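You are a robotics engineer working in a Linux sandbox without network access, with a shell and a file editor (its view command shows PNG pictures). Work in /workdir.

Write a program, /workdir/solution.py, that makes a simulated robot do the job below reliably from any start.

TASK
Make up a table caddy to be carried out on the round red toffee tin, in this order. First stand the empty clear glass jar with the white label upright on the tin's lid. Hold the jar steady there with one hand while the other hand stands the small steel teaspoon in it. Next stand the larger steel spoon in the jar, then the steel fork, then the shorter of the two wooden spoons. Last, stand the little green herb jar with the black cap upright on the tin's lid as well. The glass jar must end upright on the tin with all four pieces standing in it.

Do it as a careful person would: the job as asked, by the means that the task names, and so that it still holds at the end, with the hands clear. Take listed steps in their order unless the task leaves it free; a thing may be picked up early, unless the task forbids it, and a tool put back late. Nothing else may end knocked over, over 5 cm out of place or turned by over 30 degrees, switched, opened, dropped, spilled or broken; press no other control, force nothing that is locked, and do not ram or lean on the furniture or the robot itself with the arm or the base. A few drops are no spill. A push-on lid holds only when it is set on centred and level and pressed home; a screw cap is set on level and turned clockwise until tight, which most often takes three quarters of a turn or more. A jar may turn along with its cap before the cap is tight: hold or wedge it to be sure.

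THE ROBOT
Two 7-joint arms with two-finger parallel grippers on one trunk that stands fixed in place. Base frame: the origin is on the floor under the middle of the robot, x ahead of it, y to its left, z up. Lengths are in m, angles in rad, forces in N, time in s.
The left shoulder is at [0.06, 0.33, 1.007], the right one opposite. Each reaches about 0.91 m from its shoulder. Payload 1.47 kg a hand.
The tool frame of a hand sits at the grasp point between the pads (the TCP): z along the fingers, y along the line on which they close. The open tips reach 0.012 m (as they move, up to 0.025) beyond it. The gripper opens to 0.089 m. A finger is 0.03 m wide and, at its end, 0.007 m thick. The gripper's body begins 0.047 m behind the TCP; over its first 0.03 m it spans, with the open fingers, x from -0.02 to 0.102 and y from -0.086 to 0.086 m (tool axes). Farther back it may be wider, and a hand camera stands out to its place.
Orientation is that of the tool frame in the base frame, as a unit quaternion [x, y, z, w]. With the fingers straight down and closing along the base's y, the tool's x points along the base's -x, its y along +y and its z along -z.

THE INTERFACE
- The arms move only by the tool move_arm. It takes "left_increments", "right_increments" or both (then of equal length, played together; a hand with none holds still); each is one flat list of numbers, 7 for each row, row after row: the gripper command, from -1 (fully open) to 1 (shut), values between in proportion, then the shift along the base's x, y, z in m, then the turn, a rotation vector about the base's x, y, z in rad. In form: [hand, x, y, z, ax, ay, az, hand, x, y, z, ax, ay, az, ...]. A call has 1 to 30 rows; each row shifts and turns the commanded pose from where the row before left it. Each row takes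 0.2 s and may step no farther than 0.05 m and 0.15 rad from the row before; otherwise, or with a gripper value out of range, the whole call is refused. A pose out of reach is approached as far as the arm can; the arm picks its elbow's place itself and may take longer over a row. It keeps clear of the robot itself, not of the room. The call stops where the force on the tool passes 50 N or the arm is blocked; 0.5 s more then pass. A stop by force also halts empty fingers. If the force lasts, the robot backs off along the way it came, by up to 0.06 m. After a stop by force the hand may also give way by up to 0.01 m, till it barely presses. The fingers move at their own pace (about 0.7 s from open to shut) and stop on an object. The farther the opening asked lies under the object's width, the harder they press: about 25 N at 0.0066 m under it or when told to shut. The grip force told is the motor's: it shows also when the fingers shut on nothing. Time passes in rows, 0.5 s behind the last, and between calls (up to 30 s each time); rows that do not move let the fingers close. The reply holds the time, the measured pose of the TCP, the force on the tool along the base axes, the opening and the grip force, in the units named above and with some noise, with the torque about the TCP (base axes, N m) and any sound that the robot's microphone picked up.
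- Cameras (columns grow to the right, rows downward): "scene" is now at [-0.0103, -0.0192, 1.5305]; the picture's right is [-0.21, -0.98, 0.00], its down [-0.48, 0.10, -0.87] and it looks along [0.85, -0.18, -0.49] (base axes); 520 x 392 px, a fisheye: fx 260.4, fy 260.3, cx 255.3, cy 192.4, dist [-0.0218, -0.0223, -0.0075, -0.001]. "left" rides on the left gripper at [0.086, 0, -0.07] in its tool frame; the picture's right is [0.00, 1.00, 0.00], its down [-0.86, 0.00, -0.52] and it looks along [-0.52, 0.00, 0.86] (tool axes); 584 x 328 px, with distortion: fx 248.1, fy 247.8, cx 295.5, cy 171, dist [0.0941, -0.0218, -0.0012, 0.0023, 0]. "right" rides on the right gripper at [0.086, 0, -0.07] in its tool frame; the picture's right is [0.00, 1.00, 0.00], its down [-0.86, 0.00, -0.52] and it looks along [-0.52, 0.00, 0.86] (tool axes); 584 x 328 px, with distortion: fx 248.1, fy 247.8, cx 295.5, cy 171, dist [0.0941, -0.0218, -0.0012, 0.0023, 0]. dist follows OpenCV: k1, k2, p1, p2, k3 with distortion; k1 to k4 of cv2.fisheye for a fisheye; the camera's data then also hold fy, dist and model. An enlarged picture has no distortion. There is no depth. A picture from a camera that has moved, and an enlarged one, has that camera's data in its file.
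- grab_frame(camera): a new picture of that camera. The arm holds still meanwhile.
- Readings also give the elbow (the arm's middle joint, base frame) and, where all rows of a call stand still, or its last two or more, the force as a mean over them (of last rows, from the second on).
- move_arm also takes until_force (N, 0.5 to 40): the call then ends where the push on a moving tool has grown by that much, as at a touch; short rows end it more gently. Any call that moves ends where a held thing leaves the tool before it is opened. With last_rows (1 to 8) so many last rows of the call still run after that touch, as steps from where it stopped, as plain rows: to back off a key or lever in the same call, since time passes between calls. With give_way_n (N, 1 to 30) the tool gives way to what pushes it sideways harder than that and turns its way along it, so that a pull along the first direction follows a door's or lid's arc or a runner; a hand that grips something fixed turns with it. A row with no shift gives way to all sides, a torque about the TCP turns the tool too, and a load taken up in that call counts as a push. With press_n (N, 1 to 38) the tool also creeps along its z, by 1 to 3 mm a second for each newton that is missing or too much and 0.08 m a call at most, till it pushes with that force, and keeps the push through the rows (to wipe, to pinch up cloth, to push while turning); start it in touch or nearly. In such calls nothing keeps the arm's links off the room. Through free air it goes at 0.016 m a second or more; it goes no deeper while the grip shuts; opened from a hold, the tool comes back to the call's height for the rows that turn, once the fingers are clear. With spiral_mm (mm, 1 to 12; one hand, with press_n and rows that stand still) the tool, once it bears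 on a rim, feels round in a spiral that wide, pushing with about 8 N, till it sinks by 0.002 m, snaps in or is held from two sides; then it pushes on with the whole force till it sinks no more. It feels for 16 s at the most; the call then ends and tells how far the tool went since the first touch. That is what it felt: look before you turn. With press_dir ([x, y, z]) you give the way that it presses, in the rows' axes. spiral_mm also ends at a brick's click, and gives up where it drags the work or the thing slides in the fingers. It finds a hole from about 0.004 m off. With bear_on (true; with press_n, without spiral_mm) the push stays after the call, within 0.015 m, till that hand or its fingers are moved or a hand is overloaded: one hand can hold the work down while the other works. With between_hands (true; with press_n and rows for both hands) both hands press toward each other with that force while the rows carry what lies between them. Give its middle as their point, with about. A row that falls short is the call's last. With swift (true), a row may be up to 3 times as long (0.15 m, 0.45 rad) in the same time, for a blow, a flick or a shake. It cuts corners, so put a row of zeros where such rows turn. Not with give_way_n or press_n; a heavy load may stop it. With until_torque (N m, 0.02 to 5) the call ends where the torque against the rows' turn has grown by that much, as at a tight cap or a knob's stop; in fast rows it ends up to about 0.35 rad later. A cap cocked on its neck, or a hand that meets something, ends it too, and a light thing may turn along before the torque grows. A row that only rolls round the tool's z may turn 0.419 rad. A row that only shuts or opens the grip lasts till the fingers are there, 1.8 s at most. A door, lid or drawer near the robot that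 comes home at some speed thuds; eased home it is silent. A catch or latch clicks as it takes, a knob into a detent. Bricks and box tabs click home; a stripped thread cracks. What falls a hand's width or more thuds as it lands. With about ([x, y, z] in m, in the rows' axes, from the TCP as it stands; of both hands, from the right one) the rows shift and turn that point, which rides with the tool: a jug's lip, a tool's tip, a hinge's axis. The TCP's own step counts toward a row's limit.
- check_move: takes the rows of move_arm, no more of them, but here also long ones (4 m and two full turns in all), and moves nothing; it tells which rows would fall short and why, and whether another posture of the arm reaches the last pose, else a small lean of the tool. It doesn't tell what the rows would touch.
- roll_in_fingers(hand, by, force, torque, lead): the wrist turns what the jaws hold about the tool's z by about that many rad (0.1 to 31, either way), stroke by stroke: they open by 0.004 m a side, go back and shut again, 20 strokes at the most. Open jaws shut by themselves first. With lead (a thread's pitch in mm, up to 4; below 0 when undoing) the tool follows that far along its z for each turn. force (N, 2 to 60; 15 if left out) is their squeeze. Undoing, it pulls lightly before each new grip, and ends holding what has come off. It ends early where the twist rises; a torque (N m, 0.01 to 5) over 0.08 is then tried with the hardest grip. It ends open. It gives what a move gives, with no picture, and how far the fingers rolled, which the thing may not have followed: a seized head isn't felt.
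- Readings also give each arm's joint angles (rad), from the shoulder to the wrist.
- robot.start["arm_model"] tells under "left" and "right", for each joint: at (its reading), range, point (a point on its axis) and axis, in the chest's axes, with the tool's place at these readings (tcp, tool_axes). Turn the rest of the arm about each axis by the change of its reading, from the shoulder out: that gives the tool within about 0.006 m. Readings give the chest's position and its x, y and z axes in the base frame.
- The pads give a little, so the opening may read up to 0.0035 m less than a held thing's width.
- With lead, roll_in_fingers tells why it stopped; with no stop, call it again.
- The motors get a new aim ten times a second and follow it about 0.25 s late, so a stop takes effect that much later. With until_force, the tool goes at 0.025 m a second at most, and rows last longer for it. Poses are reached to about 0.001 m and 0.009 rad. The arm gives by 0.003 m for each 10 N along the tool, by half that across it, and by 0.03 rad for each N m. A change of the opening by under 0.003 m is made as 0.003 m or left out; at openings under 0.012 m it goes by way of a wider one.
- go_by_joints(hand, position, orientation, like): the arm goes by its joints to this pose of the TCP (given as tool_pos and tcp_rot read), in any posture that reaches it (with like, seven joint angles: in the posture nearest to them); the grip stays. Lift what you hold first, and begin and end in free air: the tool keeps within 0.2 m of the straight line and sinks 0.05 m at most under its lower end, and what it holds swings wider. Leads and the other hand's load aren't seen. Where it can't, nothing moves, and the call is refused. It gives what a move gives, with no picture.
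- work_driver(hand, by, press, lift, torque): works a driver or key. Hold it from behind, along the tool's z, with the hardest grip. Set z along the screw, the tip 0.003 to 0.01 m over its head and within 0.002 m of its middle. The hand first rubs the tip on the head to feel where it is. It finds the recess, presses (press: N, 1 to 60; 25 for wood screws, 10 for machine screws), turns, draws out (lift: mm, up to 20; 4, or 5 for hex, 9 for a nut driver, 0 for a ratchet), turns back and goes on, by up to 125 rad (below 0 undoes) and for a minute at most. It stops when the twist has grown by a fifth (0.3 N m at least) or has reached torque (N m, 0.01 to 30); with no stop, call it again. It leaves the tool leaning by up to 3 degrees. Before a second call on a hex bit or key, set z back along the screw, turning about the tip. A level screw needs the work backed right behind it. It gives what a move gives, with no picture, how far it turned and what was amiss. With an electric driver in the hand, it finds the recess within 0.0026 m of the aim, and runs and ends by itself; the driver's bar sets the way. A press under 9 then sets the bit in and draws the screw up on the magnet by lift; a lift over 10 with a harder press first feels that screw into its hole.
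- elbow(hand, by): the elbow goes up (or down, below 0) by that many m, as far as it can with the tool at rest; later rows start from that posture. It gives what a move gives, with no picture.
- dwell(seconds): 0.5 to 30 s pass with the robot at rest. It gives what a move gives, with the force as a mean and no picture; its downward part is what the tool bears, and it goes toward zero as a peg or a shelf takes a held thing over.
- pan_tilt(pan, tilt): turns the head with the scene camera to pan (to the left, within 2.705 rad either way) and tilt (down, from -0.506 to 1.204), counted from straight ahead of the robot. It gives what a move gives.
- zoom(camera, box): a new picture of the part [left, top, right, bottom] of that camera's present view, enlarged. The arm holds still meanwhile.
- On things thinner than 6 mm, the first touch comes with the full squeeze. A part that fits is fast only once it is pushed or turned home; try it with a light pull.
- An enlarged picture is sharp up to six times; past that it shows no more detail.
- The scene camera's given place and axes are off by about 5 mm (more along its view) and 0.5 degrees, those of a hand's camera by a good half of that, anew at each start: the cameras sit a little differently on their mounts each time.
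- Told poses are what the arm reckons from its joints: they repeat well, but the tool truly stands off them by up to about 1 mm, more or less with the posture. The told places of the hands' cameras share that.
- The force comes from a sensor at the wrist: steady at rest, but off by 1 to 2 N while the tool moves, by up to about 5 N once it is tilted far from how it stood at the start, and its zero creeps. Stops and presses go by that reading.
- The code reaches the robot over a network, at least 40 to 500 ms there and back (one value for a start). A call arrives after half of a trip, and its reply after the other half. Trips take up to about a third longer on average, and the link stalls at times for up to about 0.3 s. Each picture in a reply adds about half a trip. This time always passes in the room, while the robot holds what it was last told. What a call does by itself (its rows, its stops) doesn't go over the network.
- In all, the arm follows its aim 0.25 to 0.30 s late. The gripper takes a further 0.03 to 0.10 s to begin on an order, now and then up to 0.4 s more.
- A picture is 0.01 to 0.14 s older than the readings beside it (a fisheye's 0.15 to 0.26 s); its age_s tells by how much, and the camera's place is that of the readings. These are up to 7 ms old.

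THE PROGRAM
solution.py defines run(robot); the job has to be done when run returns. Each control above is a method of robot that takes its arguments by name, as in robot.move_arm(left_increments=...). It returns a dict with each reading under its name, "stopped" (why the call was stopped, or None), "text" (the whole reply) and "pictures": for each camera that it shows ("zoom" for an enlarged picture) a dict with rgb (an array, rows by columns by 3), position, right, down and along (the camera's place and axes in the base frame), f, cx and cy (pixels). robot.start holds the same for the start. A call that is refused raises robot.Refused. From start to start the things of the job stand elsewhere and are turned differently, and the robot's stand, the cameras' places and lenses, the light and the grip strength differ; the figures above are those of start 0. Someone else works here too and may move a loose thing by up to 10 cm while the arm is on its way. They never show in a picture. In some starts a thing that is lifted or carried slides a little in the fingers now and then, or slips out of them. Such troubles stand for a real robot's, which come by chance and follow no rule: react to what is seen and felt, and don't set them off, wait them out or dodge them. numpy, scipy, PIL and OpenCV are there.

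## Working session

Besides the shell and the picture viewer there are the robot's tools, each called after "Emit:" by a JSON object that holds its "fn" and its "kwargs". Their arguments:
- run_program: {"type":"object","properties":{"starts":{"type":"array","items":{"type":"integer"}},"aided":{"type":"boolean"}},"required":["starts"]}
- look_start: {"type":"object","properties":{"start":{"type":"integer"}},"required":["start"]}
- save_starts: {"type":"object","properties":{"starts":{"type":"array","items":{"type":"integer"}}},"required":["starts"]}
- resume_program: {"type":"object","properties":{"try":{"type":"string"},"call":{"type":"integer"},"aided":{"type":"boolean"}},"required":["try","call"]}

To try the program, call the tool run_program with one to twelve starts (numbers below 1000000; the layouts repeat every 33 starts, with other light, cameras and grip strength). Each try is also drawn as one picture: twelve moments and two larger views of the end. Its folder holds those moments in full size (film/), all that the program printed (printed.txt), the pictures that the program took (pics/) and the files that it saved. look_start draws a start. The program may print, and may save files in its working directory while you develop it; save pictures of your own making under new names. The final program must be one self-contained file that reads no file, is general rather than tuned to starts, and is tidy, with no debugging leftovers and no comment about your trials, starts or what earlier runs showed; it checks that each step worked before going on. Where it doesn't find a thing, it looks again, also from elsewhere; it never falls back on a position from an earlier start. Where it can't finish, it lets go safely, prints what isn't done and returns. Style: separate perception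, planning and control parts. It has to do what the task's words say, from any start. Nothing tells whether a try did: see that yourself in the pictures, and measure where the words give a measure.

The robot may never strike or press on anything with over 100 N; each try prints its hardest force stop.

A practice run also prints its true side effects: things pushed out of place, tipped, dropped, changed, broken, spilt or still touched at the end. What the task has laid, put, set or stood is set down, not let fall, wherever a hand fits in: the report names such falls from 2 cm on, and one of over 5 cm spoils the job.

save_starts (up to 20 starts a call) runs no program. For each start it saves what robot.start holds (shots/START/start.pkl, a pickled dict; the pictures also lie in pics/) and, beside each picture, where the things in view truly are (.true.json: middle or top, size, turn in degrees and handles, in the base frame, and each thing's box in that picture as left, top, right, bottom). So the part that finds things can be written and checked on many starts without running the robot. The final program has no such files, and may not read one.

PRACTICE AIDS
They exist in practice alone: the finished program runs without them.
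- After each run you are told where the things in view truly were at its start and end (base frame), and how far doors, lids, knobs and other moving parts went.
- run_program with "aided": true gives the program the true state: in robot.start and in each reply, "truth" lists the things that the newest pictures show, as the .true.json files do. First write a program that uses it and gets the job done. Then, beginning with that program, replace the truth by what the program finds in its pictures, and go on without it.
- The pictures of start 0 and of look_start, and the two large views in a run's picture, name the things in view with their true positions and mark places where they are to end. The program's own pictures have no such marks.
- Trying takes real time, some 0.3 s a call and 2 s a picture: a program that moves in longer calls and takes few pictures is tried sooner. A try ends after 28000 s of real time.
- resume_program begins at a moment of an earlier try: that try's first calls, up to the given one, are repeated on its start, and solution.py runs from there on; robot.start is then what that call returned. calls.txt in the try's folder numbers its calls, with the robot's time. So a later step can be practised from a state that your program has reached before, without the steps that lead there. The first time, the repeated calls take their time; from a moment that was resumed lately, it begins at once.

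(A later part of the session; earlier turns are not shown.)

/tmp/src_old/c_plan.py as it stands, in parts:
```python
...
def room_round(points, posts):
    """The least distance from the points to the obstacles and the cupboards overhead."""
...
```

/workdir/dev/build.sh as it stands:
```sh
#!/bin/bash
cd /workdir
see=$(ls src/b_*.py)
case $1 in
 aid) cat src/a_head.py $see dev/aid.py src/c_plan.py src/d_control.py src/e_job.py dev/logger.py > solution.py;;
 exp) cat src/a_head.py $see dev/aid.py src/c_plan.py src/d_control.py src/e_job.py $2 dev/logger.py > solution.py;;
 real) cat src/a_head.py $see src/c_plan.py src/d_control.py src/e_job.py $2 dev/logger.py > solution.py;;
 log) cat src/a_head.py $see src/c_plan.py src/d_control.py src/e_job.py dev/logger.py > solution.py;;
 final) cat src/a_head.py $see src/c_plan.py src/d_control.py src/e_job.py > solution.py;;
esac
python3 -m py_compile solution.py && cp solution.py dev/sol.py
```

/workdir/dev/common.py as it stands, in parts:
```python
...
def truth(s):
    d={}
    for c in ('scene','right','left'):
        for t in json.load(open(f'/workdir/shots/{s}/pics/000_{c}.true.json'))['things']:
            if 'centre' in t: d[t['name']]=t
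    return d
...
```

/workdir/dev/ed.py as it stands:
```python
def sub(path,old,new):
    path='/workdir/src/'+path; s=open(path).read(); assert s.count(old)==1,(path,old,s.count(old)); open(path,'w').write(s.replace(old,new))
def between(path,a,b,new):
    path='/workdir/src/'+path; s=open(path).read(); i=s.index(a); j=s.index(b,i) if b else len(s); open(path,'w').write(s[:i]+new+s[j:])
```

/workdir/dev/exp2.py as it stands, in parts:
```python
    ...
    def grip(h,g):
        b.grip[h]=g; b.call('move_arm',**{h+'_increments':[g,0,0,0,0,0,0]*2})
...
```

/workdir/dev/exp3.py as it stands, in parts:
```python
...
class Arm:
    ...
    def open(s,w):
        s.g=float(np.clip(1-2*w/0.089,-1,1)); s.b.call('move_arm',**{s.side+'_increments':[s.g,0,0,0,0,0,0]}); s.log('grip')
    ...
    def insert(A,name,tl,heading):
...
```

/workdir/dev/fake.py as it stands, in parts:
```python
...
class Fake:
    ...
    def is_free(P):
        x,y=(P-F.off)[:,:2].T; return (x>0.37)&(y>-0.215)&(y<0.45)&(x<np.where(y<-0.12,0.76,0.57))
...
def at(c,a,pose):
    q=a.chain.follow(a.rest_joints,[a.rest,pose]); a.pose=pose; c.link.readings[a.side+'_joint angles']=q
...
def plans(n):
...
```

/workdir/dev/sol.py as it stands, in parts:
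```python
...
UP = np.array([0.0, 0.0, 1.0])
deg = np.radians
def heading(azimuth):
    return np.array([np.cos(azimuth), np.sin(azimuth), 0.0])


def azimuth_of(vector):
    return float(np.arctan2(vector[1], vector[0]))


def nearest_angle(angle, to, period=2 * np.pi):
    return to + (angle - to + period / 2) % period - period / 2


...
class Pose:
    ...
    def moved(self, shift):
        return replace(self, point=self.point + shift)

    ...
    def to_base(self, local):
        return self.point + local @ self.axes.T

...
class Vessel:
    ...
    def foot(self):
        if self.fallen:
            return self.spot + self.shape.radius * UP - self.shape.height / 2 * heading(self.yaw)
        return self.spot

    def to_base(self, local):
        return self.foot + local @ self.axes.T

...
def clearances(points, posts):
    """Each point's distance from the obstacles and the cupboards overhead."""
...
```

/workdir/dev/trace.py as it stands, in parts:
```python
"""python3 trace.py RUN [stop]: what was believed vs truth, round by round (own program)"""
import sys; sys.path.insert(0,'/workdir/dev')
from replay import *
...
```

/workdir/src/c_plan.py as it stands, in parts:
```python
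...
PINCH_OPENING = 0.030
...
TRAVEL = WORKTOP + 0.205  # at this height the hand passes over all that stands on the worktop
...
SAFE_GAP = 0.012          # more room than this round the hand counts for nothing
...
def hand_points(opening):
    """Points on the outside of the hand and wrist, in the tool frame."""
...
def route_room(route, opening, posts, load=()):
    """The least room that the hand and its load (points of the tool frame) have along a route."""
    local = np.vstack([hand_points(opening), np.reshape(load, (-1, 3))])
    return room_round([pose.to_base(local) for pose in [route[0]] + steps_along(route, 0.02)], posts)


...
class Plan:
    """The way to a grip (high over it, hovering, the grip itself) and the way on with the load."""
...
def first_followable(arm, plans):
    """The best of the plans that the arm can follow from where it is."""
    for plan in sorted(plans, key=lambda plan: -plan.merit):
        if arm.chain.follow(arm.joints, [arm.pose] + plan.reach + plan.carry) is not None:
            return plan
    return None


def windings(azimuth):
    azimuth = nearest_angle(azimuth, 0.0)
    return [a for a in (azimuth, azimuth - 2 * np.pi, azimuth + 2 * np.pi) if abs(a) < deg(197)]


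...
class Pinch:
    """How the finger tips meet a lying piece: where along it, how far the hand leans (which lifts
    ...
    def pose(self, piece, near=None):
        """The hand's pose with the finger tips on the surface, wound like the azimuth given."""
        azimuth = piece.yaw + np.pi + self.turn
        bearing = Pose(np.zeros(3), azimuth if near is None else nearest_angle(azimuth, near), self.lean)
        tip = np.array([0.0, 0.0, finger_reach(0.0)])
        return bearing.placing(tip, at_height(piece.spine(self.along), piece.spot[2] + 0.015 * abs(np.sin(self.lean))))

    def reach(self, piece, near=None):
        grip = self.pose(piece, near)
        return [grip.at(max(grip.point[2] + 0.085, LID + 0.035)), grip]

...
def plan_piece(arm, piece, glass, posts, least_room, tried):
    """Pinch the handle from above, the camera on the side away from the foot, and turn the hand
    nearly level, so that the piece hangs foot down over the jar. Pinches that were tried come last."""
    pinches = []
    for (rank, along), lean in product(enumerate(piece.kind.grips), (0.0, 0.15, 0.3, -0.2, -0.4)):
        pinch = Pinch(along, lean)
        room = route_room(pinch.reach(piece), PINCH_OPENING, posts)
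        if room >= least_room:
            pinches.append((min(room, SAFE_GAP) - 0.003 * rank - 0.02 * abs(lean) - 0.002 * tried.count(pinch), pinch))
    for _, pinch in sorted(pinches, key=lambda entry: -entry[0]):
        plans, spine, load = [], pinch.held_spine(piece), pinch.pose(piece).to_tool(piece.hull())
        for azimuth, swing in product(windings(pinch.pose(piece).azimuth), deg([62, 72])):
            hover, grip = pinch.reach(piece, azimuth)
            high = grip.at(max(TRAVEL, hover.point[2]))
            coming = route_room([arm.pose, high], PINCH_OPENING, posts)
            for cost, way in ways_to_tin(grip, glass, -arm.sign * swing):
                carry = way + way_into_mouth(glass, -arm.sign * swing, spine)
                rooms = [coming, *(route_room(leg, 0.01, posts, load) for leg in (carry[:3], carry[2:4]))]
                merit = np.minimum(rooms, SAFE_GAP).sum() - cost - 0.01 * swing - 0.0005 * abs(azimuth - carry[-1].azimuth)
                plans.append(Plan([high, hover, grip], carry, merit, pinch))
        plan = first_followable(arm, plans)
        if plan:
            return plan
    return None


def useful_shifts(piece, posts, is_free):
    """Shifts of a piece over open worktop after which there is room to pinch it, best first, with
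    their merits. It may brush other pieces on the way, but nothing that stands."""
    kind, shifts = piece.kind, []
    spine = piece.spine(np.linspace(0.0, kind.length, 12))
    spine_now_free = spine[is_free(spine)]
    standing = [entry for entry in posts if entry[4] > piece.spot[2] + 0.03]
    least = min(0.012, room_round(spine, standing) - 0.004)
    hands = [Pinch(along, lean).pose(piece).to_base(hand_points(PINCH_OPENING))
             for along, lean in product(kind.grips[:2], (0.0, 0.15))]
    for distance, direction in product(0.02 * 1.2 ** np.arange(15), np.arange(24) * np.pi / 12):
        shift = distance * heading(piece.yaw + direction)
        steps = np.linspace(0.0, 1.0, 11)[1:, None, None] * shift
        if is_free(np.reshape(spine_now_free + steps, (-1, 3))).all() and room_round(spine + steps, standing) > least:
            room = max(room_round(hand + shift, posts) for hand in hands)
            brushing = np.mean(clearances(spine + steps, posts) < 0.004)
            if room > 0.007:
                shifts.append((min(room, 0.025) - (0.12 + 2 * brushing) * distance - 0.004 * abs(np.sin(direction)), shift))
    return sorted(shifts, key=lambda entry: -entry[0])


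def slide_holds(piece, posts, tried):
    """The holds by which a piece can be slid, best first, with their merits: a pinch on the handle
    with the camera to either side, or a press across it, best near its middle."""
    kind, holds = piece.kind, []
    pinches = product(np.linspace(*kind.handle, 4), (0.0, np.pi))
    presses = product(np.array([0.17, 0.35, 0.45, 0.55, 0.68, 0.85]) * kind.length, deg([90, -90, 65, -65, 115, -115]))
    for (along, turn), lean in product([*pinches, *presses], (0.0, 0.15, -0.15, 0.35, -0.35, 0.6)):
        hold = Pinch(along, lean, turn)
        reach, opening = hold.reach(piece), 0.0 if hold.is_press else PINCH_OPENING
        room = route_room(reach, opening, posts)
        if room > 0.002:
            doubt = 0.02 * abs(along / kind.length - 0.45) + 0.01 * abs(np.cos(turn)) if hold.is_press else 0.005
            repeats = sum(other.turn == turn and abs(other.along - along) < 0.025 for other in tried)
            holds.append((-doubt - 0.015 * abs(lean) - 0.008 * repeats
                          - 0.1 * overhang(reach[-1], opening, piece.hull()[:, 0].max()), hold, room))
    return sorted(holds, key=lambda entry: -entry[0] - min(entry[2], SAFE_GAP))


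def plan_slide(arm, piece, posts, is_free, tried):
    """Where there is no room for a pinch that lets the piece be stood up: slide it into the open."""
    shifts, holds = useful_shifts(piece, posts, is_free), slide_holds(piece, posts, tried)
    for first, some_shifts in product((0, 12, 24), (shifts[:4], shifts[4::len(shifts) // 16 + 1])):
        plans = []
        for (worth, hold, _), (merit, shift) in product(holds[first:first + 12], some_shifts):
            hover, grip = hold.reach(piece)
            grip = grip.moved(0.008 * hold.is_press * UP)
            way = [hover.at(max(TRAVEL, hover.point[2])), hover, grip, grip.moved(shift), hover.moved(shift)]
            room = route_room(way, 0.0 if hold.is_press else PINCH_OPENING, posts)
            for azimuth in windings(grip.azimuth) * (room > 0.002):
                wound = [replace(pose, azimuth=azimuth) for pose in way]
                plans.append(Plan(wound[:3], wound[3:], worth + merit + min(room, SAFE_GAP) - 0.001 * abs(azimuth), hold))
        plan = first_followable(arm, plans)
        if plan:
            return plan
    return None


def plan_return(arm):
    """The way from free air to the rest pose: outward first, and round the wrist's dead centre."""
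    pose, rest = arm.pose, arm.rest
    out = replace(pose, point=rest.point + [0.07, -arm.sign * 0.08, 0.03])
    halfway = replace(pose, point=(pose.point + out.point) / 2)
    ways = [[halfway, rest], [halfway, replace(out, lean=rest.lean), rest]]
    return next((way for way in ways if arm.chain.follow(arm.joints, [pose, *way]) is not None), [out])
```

```bash
cd /workdir/dev; cat > /tmp/e3.py <<'E'
import sys; sys.path.insert(0,'/workdir/dev')
from ed import *
sub('c_plan.py','''        if room >= least_room:
            pinches''','''        is_past_the_end = lean < 0.0 and along > piece.kind.length - 0.017
        if room >= least_room and not is_past_the_end:
            pinches''')
sub('c_plan.py','''    """Where there is no room for a pinch that lets the piece be stood up: slide it into the open."""''',
'''    """Where there is no room for a pinch that lets the piece be stood up: slide it into the open.
    A finger that only presses on it takes it along best toward its foot."""''')
sub('c_plan.py','''            for azimuth in windings(grip.azimuth) * (room > 0.002):
                wound = [replace(pose, azimuth=azimuth) for pose in way]
                plans.append(Plan(wound[:3], wound[3:], worth + merit + min(room, SAFE_GAP) - 0.001 * abs(azimuth), hold))
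''','''            askew = min(abs(nearest_angle(azimuth_of(shift) - piece.yaw, 0.0)), 1.0) * hold.is_press
            merit += worth + min(room, SAFE_GAP) - 0.012 * askew
            for azimuth in windings(grip.azimuth) * (room > 0.002):
                wound = [replace(pose, azimuth=azimuth) for pose in way]
                plans.append(Plan(wound[:3], wound[3:], merit - 0.001 * abs(azimuth), hold))
''')
E
python3 /tmp/e3.py; ./build.sh log; time python3 ev.py sp,fo,sh 019 020 021 2>&1 | grep -v "^    " ; cat fake.py | head -70
```

```text
spoon 46 t3.8 ranks [ 0 45  1] true [ 7.1 10.6 19.2 27.4 28.4 28.4 29.  29.8] false [-14.3 -12.5 -11.6 -10.9 -10.7 -10.5  -9.9  -9.7]
fork 64 t3.5 ranks [ 0 64] true [18.1 18.3 18.5 18.6 18.7 18.7 18.9 19.2] false [-7.8 -7.  -4.1 -3.3 -3.2 -1.8 -1.7 -1.5]
short wooden spoon 50 t2.2 ranks [ 0 50] true [28.  29.  29.5 29.6 29.8 29.9 30.1 30.3] false [-15.7 -15.7 -15.7 -15.4 -15.3 -15.1 -15.1 -14.5]
"""kinematic stand-in for the robot: checks planning on all layouts offline"""
import sys,time
from common import *
import sol
from sol import *
from data import true
class Fake:
    class Refused(Exception): pass
    def __init__(s,n):
        s.start=start(n); s.T=truth(n)
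        salt=np.array(s.T['short wooden spoon']['centre'])-[0.39,0.2,0.916]; s.off=salt
        s.T['salt canister']={'name':'salt canister','centre':(np.array([0.678,-0.062,0.981])+salt).tolist(),'yaw':0,'foot_top_z':[0.91,1.05]}
        s.start['truth']=list(s.T.values())
def setup(n):
    F=Fake(n); c=Caddy(F); S=c.sight
    for a in (c.left,c.right): a.pose=a.rest; c.link.readings[a.side+'_joint angles']=a.rest_joints
    c.things={w:true(dict(T=F.T),w) for w in (TIN,SALT,*STEPS)}
    def is_free(P):
        x,y=(P-F.off)[:,:2].T; return (x>0.37)&(y>-0.215)&(y<0.45)&(x<np.where(y<-0.12,0.76,0.57))
    c.things[Rim.what]=Rim(np.array([0.6,-0.242+F.off[1],0.91]))
    S.is_free=is_free; return F,c,S
def at(c,a,pose):
    q=a.chain.follow(a.rest_joints,[a.rest,pose]); a.pose=pose; c.link.readings[a.side+'_joint angles']=q
D=np.degrees
def plans(n):
    F,c,S=setup(n); T=c.things; out=[]; R=c.right
    o=F.off; pot=[post(np.array([0.85,-0.175,0.91])+o,0.058,0.18),post(np.array([0.745,-0.047,0.91])+o,0.04,0.128)]+[post(np.array([0.81,-0.146,0.91])+o+t*heading(deg(-114)),0.008,0.3) for t in np.linspace(-0.034,0.034,7)]
    seat=glass_seat(T[TIN]); t0=time.time(); at(c,R,camera_over(T[GLASS].spot,0.36))
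    p=plan_jar(R,T[GLASS],seat,deg([0,12,24,85,100]),c.posts(GLASS),[])
    if p: g=p.reach[-1]; out.append('gl %.0f>%.0f l%.0f h%.0f r%.0f pot%.0f v%d'%(D(g.azimuth),D(p.carry[-1].azimuth),D(g.lean),(g.point[2]-0.91)*1e3,1e3*route_room(p.reach,FULL_OPENING,c.posts(GLASS)),1e3*route_room(p.reach+p.carry,FULL_OPENING,pot),len(p.carry)))
    else: out.append('glass NONE')
    T[GLASS]=Vessel(GLASS,seat,p.carry[-1].azimuth if p else 0); at(c,R,R.rest)
    if not plan_steadying(c.left,T[GLASS]): out.append('NOHOLD')
    for k in KINDS:
        pc=T[k]; a=c.arms_for(pc.spot)[0]; at(c,a,a.rest); lk=plan_look(a,pc.spot,LOOK_HEIGHT,c.posts())
        if lk is None: out.append('NOLOOK')
        elif lk.merit<0.018: out.append('look%.0f'%(1e3*lk.reach[-1].point[2]))
        if k is not TEASPOON and lk: at(c,a,lk.reach[-1])
        p=plan_piece(a,pc,T[GLASS],c.posts(k),0.005,[]); txt=k.name[:2]
        if p is None:
            sl=plan_slide(a,pc,c.posts(k),S.is_free,[])
            if sl:
                sh=sl.carry[0].point-sl.reach[-1].point; pc=T[k]=shifted(pc,sh); txt+=">%.0f,%.0f(%.0f %.0f %.0f)"%(sh[0]*1e3,sh[1]*1e3,sl.pinch.along*1e3,D(sl.pinch.lean),D(sl.pinch.turn)); p=plan_piece(a,pc,T[GLASS],c.posts(k),0.001,[])
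            else: txt+=' NOSLIDE'
        out.append(txt+(' NONE' if p is None else '%s m%.0f h%.0f a%.0f>%.0f>%.0f'%(' L%.0f'%(100*p.pinch.lean) if p.pinch.lean else '',p.merit*1e3+12,(p.carry[0].point[2]-p.reach[-1].point[2])*100,*D([p.carry[i].azimuth for i in (0,2,4)]))))
        del T[k]; c.in_jar.append(k)
    at(c,R,R.rest); seat=herb_seat(T[TIN],T[GLASS],-1)
    p=plan_jar(R,T[HERB],seat,azimuth_of(T[GLASS].spot-seat)+deg([0,15,-15]),c.posts(HERB),[])
    out.append('he '+('NONE' if p is None else '%.0f>%.0f l%.0f h%.0f m%.0f'%(D(p.reach[-1].azimuth),D(p.carry[-1].azimuth),D(p.carry[-1].lean),(p.reach[-1].point[2]-0.91)*1e3,p.merit*1e3)))
    print(n,'|'.join(out),'%.0fs'%(time.time()-t0))
if __name__=='__main__':
    for n in (map(int,sys.argv[1:]) if sys.argv[1:] else range(33)): plans(n)
real	4m42.008s
user	8m45.858s
sys	0m7.164s
```

```bash
cd /workdir/dev; python3 fake.py 2>&1 | cut -c1-215 | awk '{print}' | sed 's/|sp.*|he/|..he/' | cut -c1-140; python3 fake.py 2>&1 | grep -c "NO"
```

```text
0 gl 6>12 l72 h57 r14 pot53 v4|te>86,0(63 0 90) m33 h9 a180>80>62|..he 81>80 l72 h46 m12 6s
1 gl 82>85 l72 h57 r40 pot5 v3|te>86,0(63 0 90) m33 h9 a180>80>62|..he 70>65 l72 h46 m12 5s
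2 gl 71>85 l72 h57 r31 pot54 v3|te>86,0(63 0 90) m33 h9 a180>80>62|..he 80>80 l72 h46 m12 5s
3 gl 82>85 l72 h57 r40 pot5 v4|te>103,-2(63 0 90) m33 h9 a179>80>62|..he 68>65 l72 h46 m12 5s
4 gl 21>24 l50 h78 r35 pot62 v4|te L30 m34 h9 a156>76>62|..he 81>80 l72 h46 m12 4s
5 gl 67>85 l72 h57 r38 pot60 v3|te>86,0(63 0 90) m33 h9 a180>80>62|..he 70>65 l72 h46 m12 5s
6 gl 21>24 l50 h78 r32 pot76 v3|te>86,0(63 0 90) m33 h9 a180>80>62|..he 76>80 l72 h46 m12 5s
7 gl 34>24 l50 h78 r32 pot74 v3|te m33 h13 a-5>52>62|..he 78>80 l72 h46 m12 4s
8 gl 40>24 l62 h71 r48 pot64 v3|te>72,0(63 0 90) m33 h9 a180>80>62|..he 66>65 l72 h46 m12 5s
9 gl 13>12 l62 h71 r22 pot62 v4|te>149,0(63 0 90) m33 h9 a180>80>62|..he 88>80 l72 h46 m11 5s
10 gl 81>85 l72 h57 r29 pot50 v3|te>86,0(63 0 90) m33 h9 a180>80>62|..he 73>80 l72 h46 m12 5s
11 gl 29>24 l50 h78 r37 pot68 v3|te>149,0(63 -9 90) m33 h9 a180>80>62|..he 81>80 l72 h46 m12 5s
12 gl 83>85 l72 h57 r33 pot32 v4|te>86,0(63 0 90) m33 h9 a180>80>62|..he 74>80 l72 h46 m12 5s
13 gl 88>85 l72 h57 r29 pot24 v4|te>86,0(63 0 90) m33 h9 a180>80>62|..he 77>80 l72 h46 m12 5s
14 gl 69>85 l72 h57 r27 pot50 v4|te>86,0(63 0 90) m33 h9 a180>80>62|..he 71>65 l72 h46 m12 5s
15 gl 10>12 l50 h78 r17 pot42 v4|te m33 h13 a23>56>62|..he 82>80 l72 h46 m12 3s
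16 gl 82>85 l72 h57 r40 pot5 v4|te>86,0(63 0 90) m33 h9 a180>80>62|..he 75>80 l72 h46 m12 5s
17 gl -16>0 l62 h71 r14 pot62 v3|te>86,0(63 0 90) m33 h9 a180>80>62|..he 89>80 l72 h46 m11 5s
18 gl 82>85 l72 h57 r36 pot5 v4|te m34 h9 a3>53>62|..he 68>65 l72 h46 m12 3s
19 gl 17>12 l72 h57 r16 pot47 v4|te>86,0(63 0 90) m33 h9 a180>80>62|..he 51>50 l72 h46 m12 6s
20 gl 73>85 l72 h57 r33 pot35 v3|te>86,0(63 0 90) m33 h9 a180>80>62|..he 63>65 l72 h46 m12 5s
21 gl 4>0 l50 h78 r35 pot66 v3|te>86,0(63 0 90) m33 h9 a180>80>62|..he 68>65 l72 h46 m12 5s
22 gl 82>85 l72 h57 r40 pot5 v4|te m34 h9 a-8>51>62|..he 74>80 l72 h46 m12 3s
23 gl 6>12 l50 h78 r21 pot53 v4|te>86,0(63 0 90) m33 h9 a180>80>62|..he 77>80 l72 h46 m12 6s
24 gl 30>24 l50 h78 r37 pot71 v3|te m34 h9 a6>54>62|..he 71>65 l72 h46 m12 3s
25 gl 35>24 l62 h71 r42 pot70 v3|te>86,0(63 0 90) m33 h9 a180>80>62|..he 82>80 l72 h46 m12 5s
26 gl 87>85 l72 h57 r28 pot24 v4|te>10,33(63 0 -90) m32 h13 a-32>48>62|..he 85>80 l72 h46 m12 3s
27 gl 82>85 l72 h57 r40 pot5 v4|te m34 h9 a-7>52>62|..he 66>65 l72 h46 m12 2s
28 gl 82>85 l72 h57 r40 pot5 v4|te m34 h9 a10>54>62|..he 82>80 l72 h46 m12 2s
29 gl 87>85 l72 h57 r28 pot37 v4|te>103,-2(63 0 90) L15 m34 h9 a164>77>62|..he 96>80 l72 h46 m11 5s
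30 gl 23>24 l50 h78 r33 pot61 v4|te>86,0(63 0 90) m33 h9 a180>80>62|..he 49>50 l72 h46 m12 6s
31 gl 82>85 l72 h57 r40 pot5 v4|te m34 h9 a9>54>62|..he 76>80 l72 h46 m12 3s
32 gl 41>24 l72 h57 r26 pot67 v3|te>86,0(63 0 90) m33 h9 a180>80>62|..he 55>50 l72 h46 m12 5s
0
```

```bash
cd /workdir/dev; cat > /tmp/e4.py <<'E'
import sys; sys.path.insert(0,'/workdir/dev')
from ed import *
between('c_plan.py','def useful_shifts(','def slide_holds(','''def useful_shifts(piece, posts, is_free):
    """Shifts of a piece over open worktop after which there is room to pinch it, best first, with
    their merits. It may brush other pieces on the way, but nothing that stands. It follows a
    finger best toward its foot."""
    kind, shifts = piece.kind, []
    spine = piece.spine(np.linspace(0.0, kind.length, 12))
    spine_now_free = spine[is_free(spine)]
    standing = [entry for entry in posts if entry[4] > piece.spot[2] + 0.03]
    least = min(0.012, room_round(spine, standing) - 0.004)
    hands = [Pinch(along, lean).pose(piece).to_base(hand_points(PINCH_OPENING))
             for along, lean in product(kind.grips[:2], (0.0, 0.15))]
    for distance, askew in product(0.02 * 1.2 ** np.arange(15), deg(np.arange(-180, 180, 15))):
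        shift = distance * heading(piece.yaw + askew)
        steps = np.linspace(0.0, 1.0, 11)[1:, None, None] * shift
        if is_free(np.reshape(spine_now_free + steps, (-1, 3))).all() and room_round(spine + steps, standing) > least:
            room = max(room_round(hand + shift, posts) for hand in hands)
            brushing = np.mean(clearances(spine + steps, posts) < 0.004)
            if room > 0.007:
                cost = (0.12 + 2 * brushing) * distance + 0.016 * min(abs(askew), 1.0)
                shifts.append((min(room, 0.025) - cost, shift))
    return sorted(shifts, key=lambda entry: -entry[0])


''')
between('c_plan.py','def plan_slide(','def plan_return(','''def plan_slide(arm, piece, posts, is_free, tried):
    """Where there is no room for a pinch that lets the piece be stood up: slide it into the open.
    Any way other than toward its foot, a pinch takes it along more surely than a press."""
    shifts, holds = useful_shifts(piece, posts, is_free), slide_holds(piece, posts, tried)
    for first, some_shifts in product((0, 12, 24), (shifts[:4], shifts[4::len(shifts) // 16 + 1])):
        plans = []
        for (worth, hold, _), (gain, shift) in product(holds[first:first + 12], some_shifts):
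            hover, grip = hold.reach(piece)
            grip = grip.moved(0.008 * hold.is_press * UP)
            way = [hover.at(max(TRAVEL, hover.point[2])), hover, grip, grip.moved(shift), hover.moved(shift)]
            room = route_room(way, 0.0 if hold.is_press else PINCH_OPENING, posts)
            askew = min(abs(nearest_angle(azimuth_of(shift) - piece.yaw, 0.0)), 1.0)
            merit = worth + gain + min(room, SAFE_GAP) - 0.012 * askew * hold.is_press
            for azimuth in windings(grip.azimuth) * (room > 0.002):
                wound = [replace(pose, azimuth=azimuth) for pose in way]
                plans.append(Plan(wound[:3], wound[3:], merit - 0.001 * abs(azimuth), hold))
        plan = first_followable(arm, plans)
        if plan:
            return plan
    return None


''')
E
python3 /tmp/e4.py; ./build.sh log; python3 fake.py 26 9 11 29 3 2>&1 | sed 's/|sp.*|he/|..he/' | cut -c1-140; python3 - <<'E'
from common import *
T=truth(26)
for k in('teaspoon','spice jar','tin of toffees','glass jar'): print(k,T[k]['centre'],T[k]['yaw'])
E
```

```text
26 gl 87>85 l72 h57 r28 pot24 v4|te>-29,18(77 0 90) m32 h13 a-32>48>62|..he 85>80 l72 h46 m12 4s
9 gl 13>12 l62 h71 r22 pot62 v4|te>149,0(63 0 90) m33 h9 a180>80>62|..he 88>80 l72 h46 m11 5s
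11 gl 29>24 l50 h78 r37 pot68 v3|te>149,0(63 -9 90) m33 h9 a180>80>62|..he 81>80 l72 h46 m12 6s
29 gl 87>85 l72 h57 r28 pot37 v4|te>103,-2(63 0 90) L15 m34 h9 a164>77>62|..he 96>80 l72 h46 m11 5s
3 gl 82>85 l72 h57 r40 pot5 v4|te>103,-2(63 0 90) m33 h9 a179>80>62|..he 68>65 l72 h46 m12 5s
teaspoon [0.586, -0.191, 0.917] 148.0
spice jar [0.466, -0.158, 0.959] -95.0
tin of toffees [0.48, -0.03, 0.949] -90.0
glass jar [0.71, -0.165, 0.967] 177.0
```

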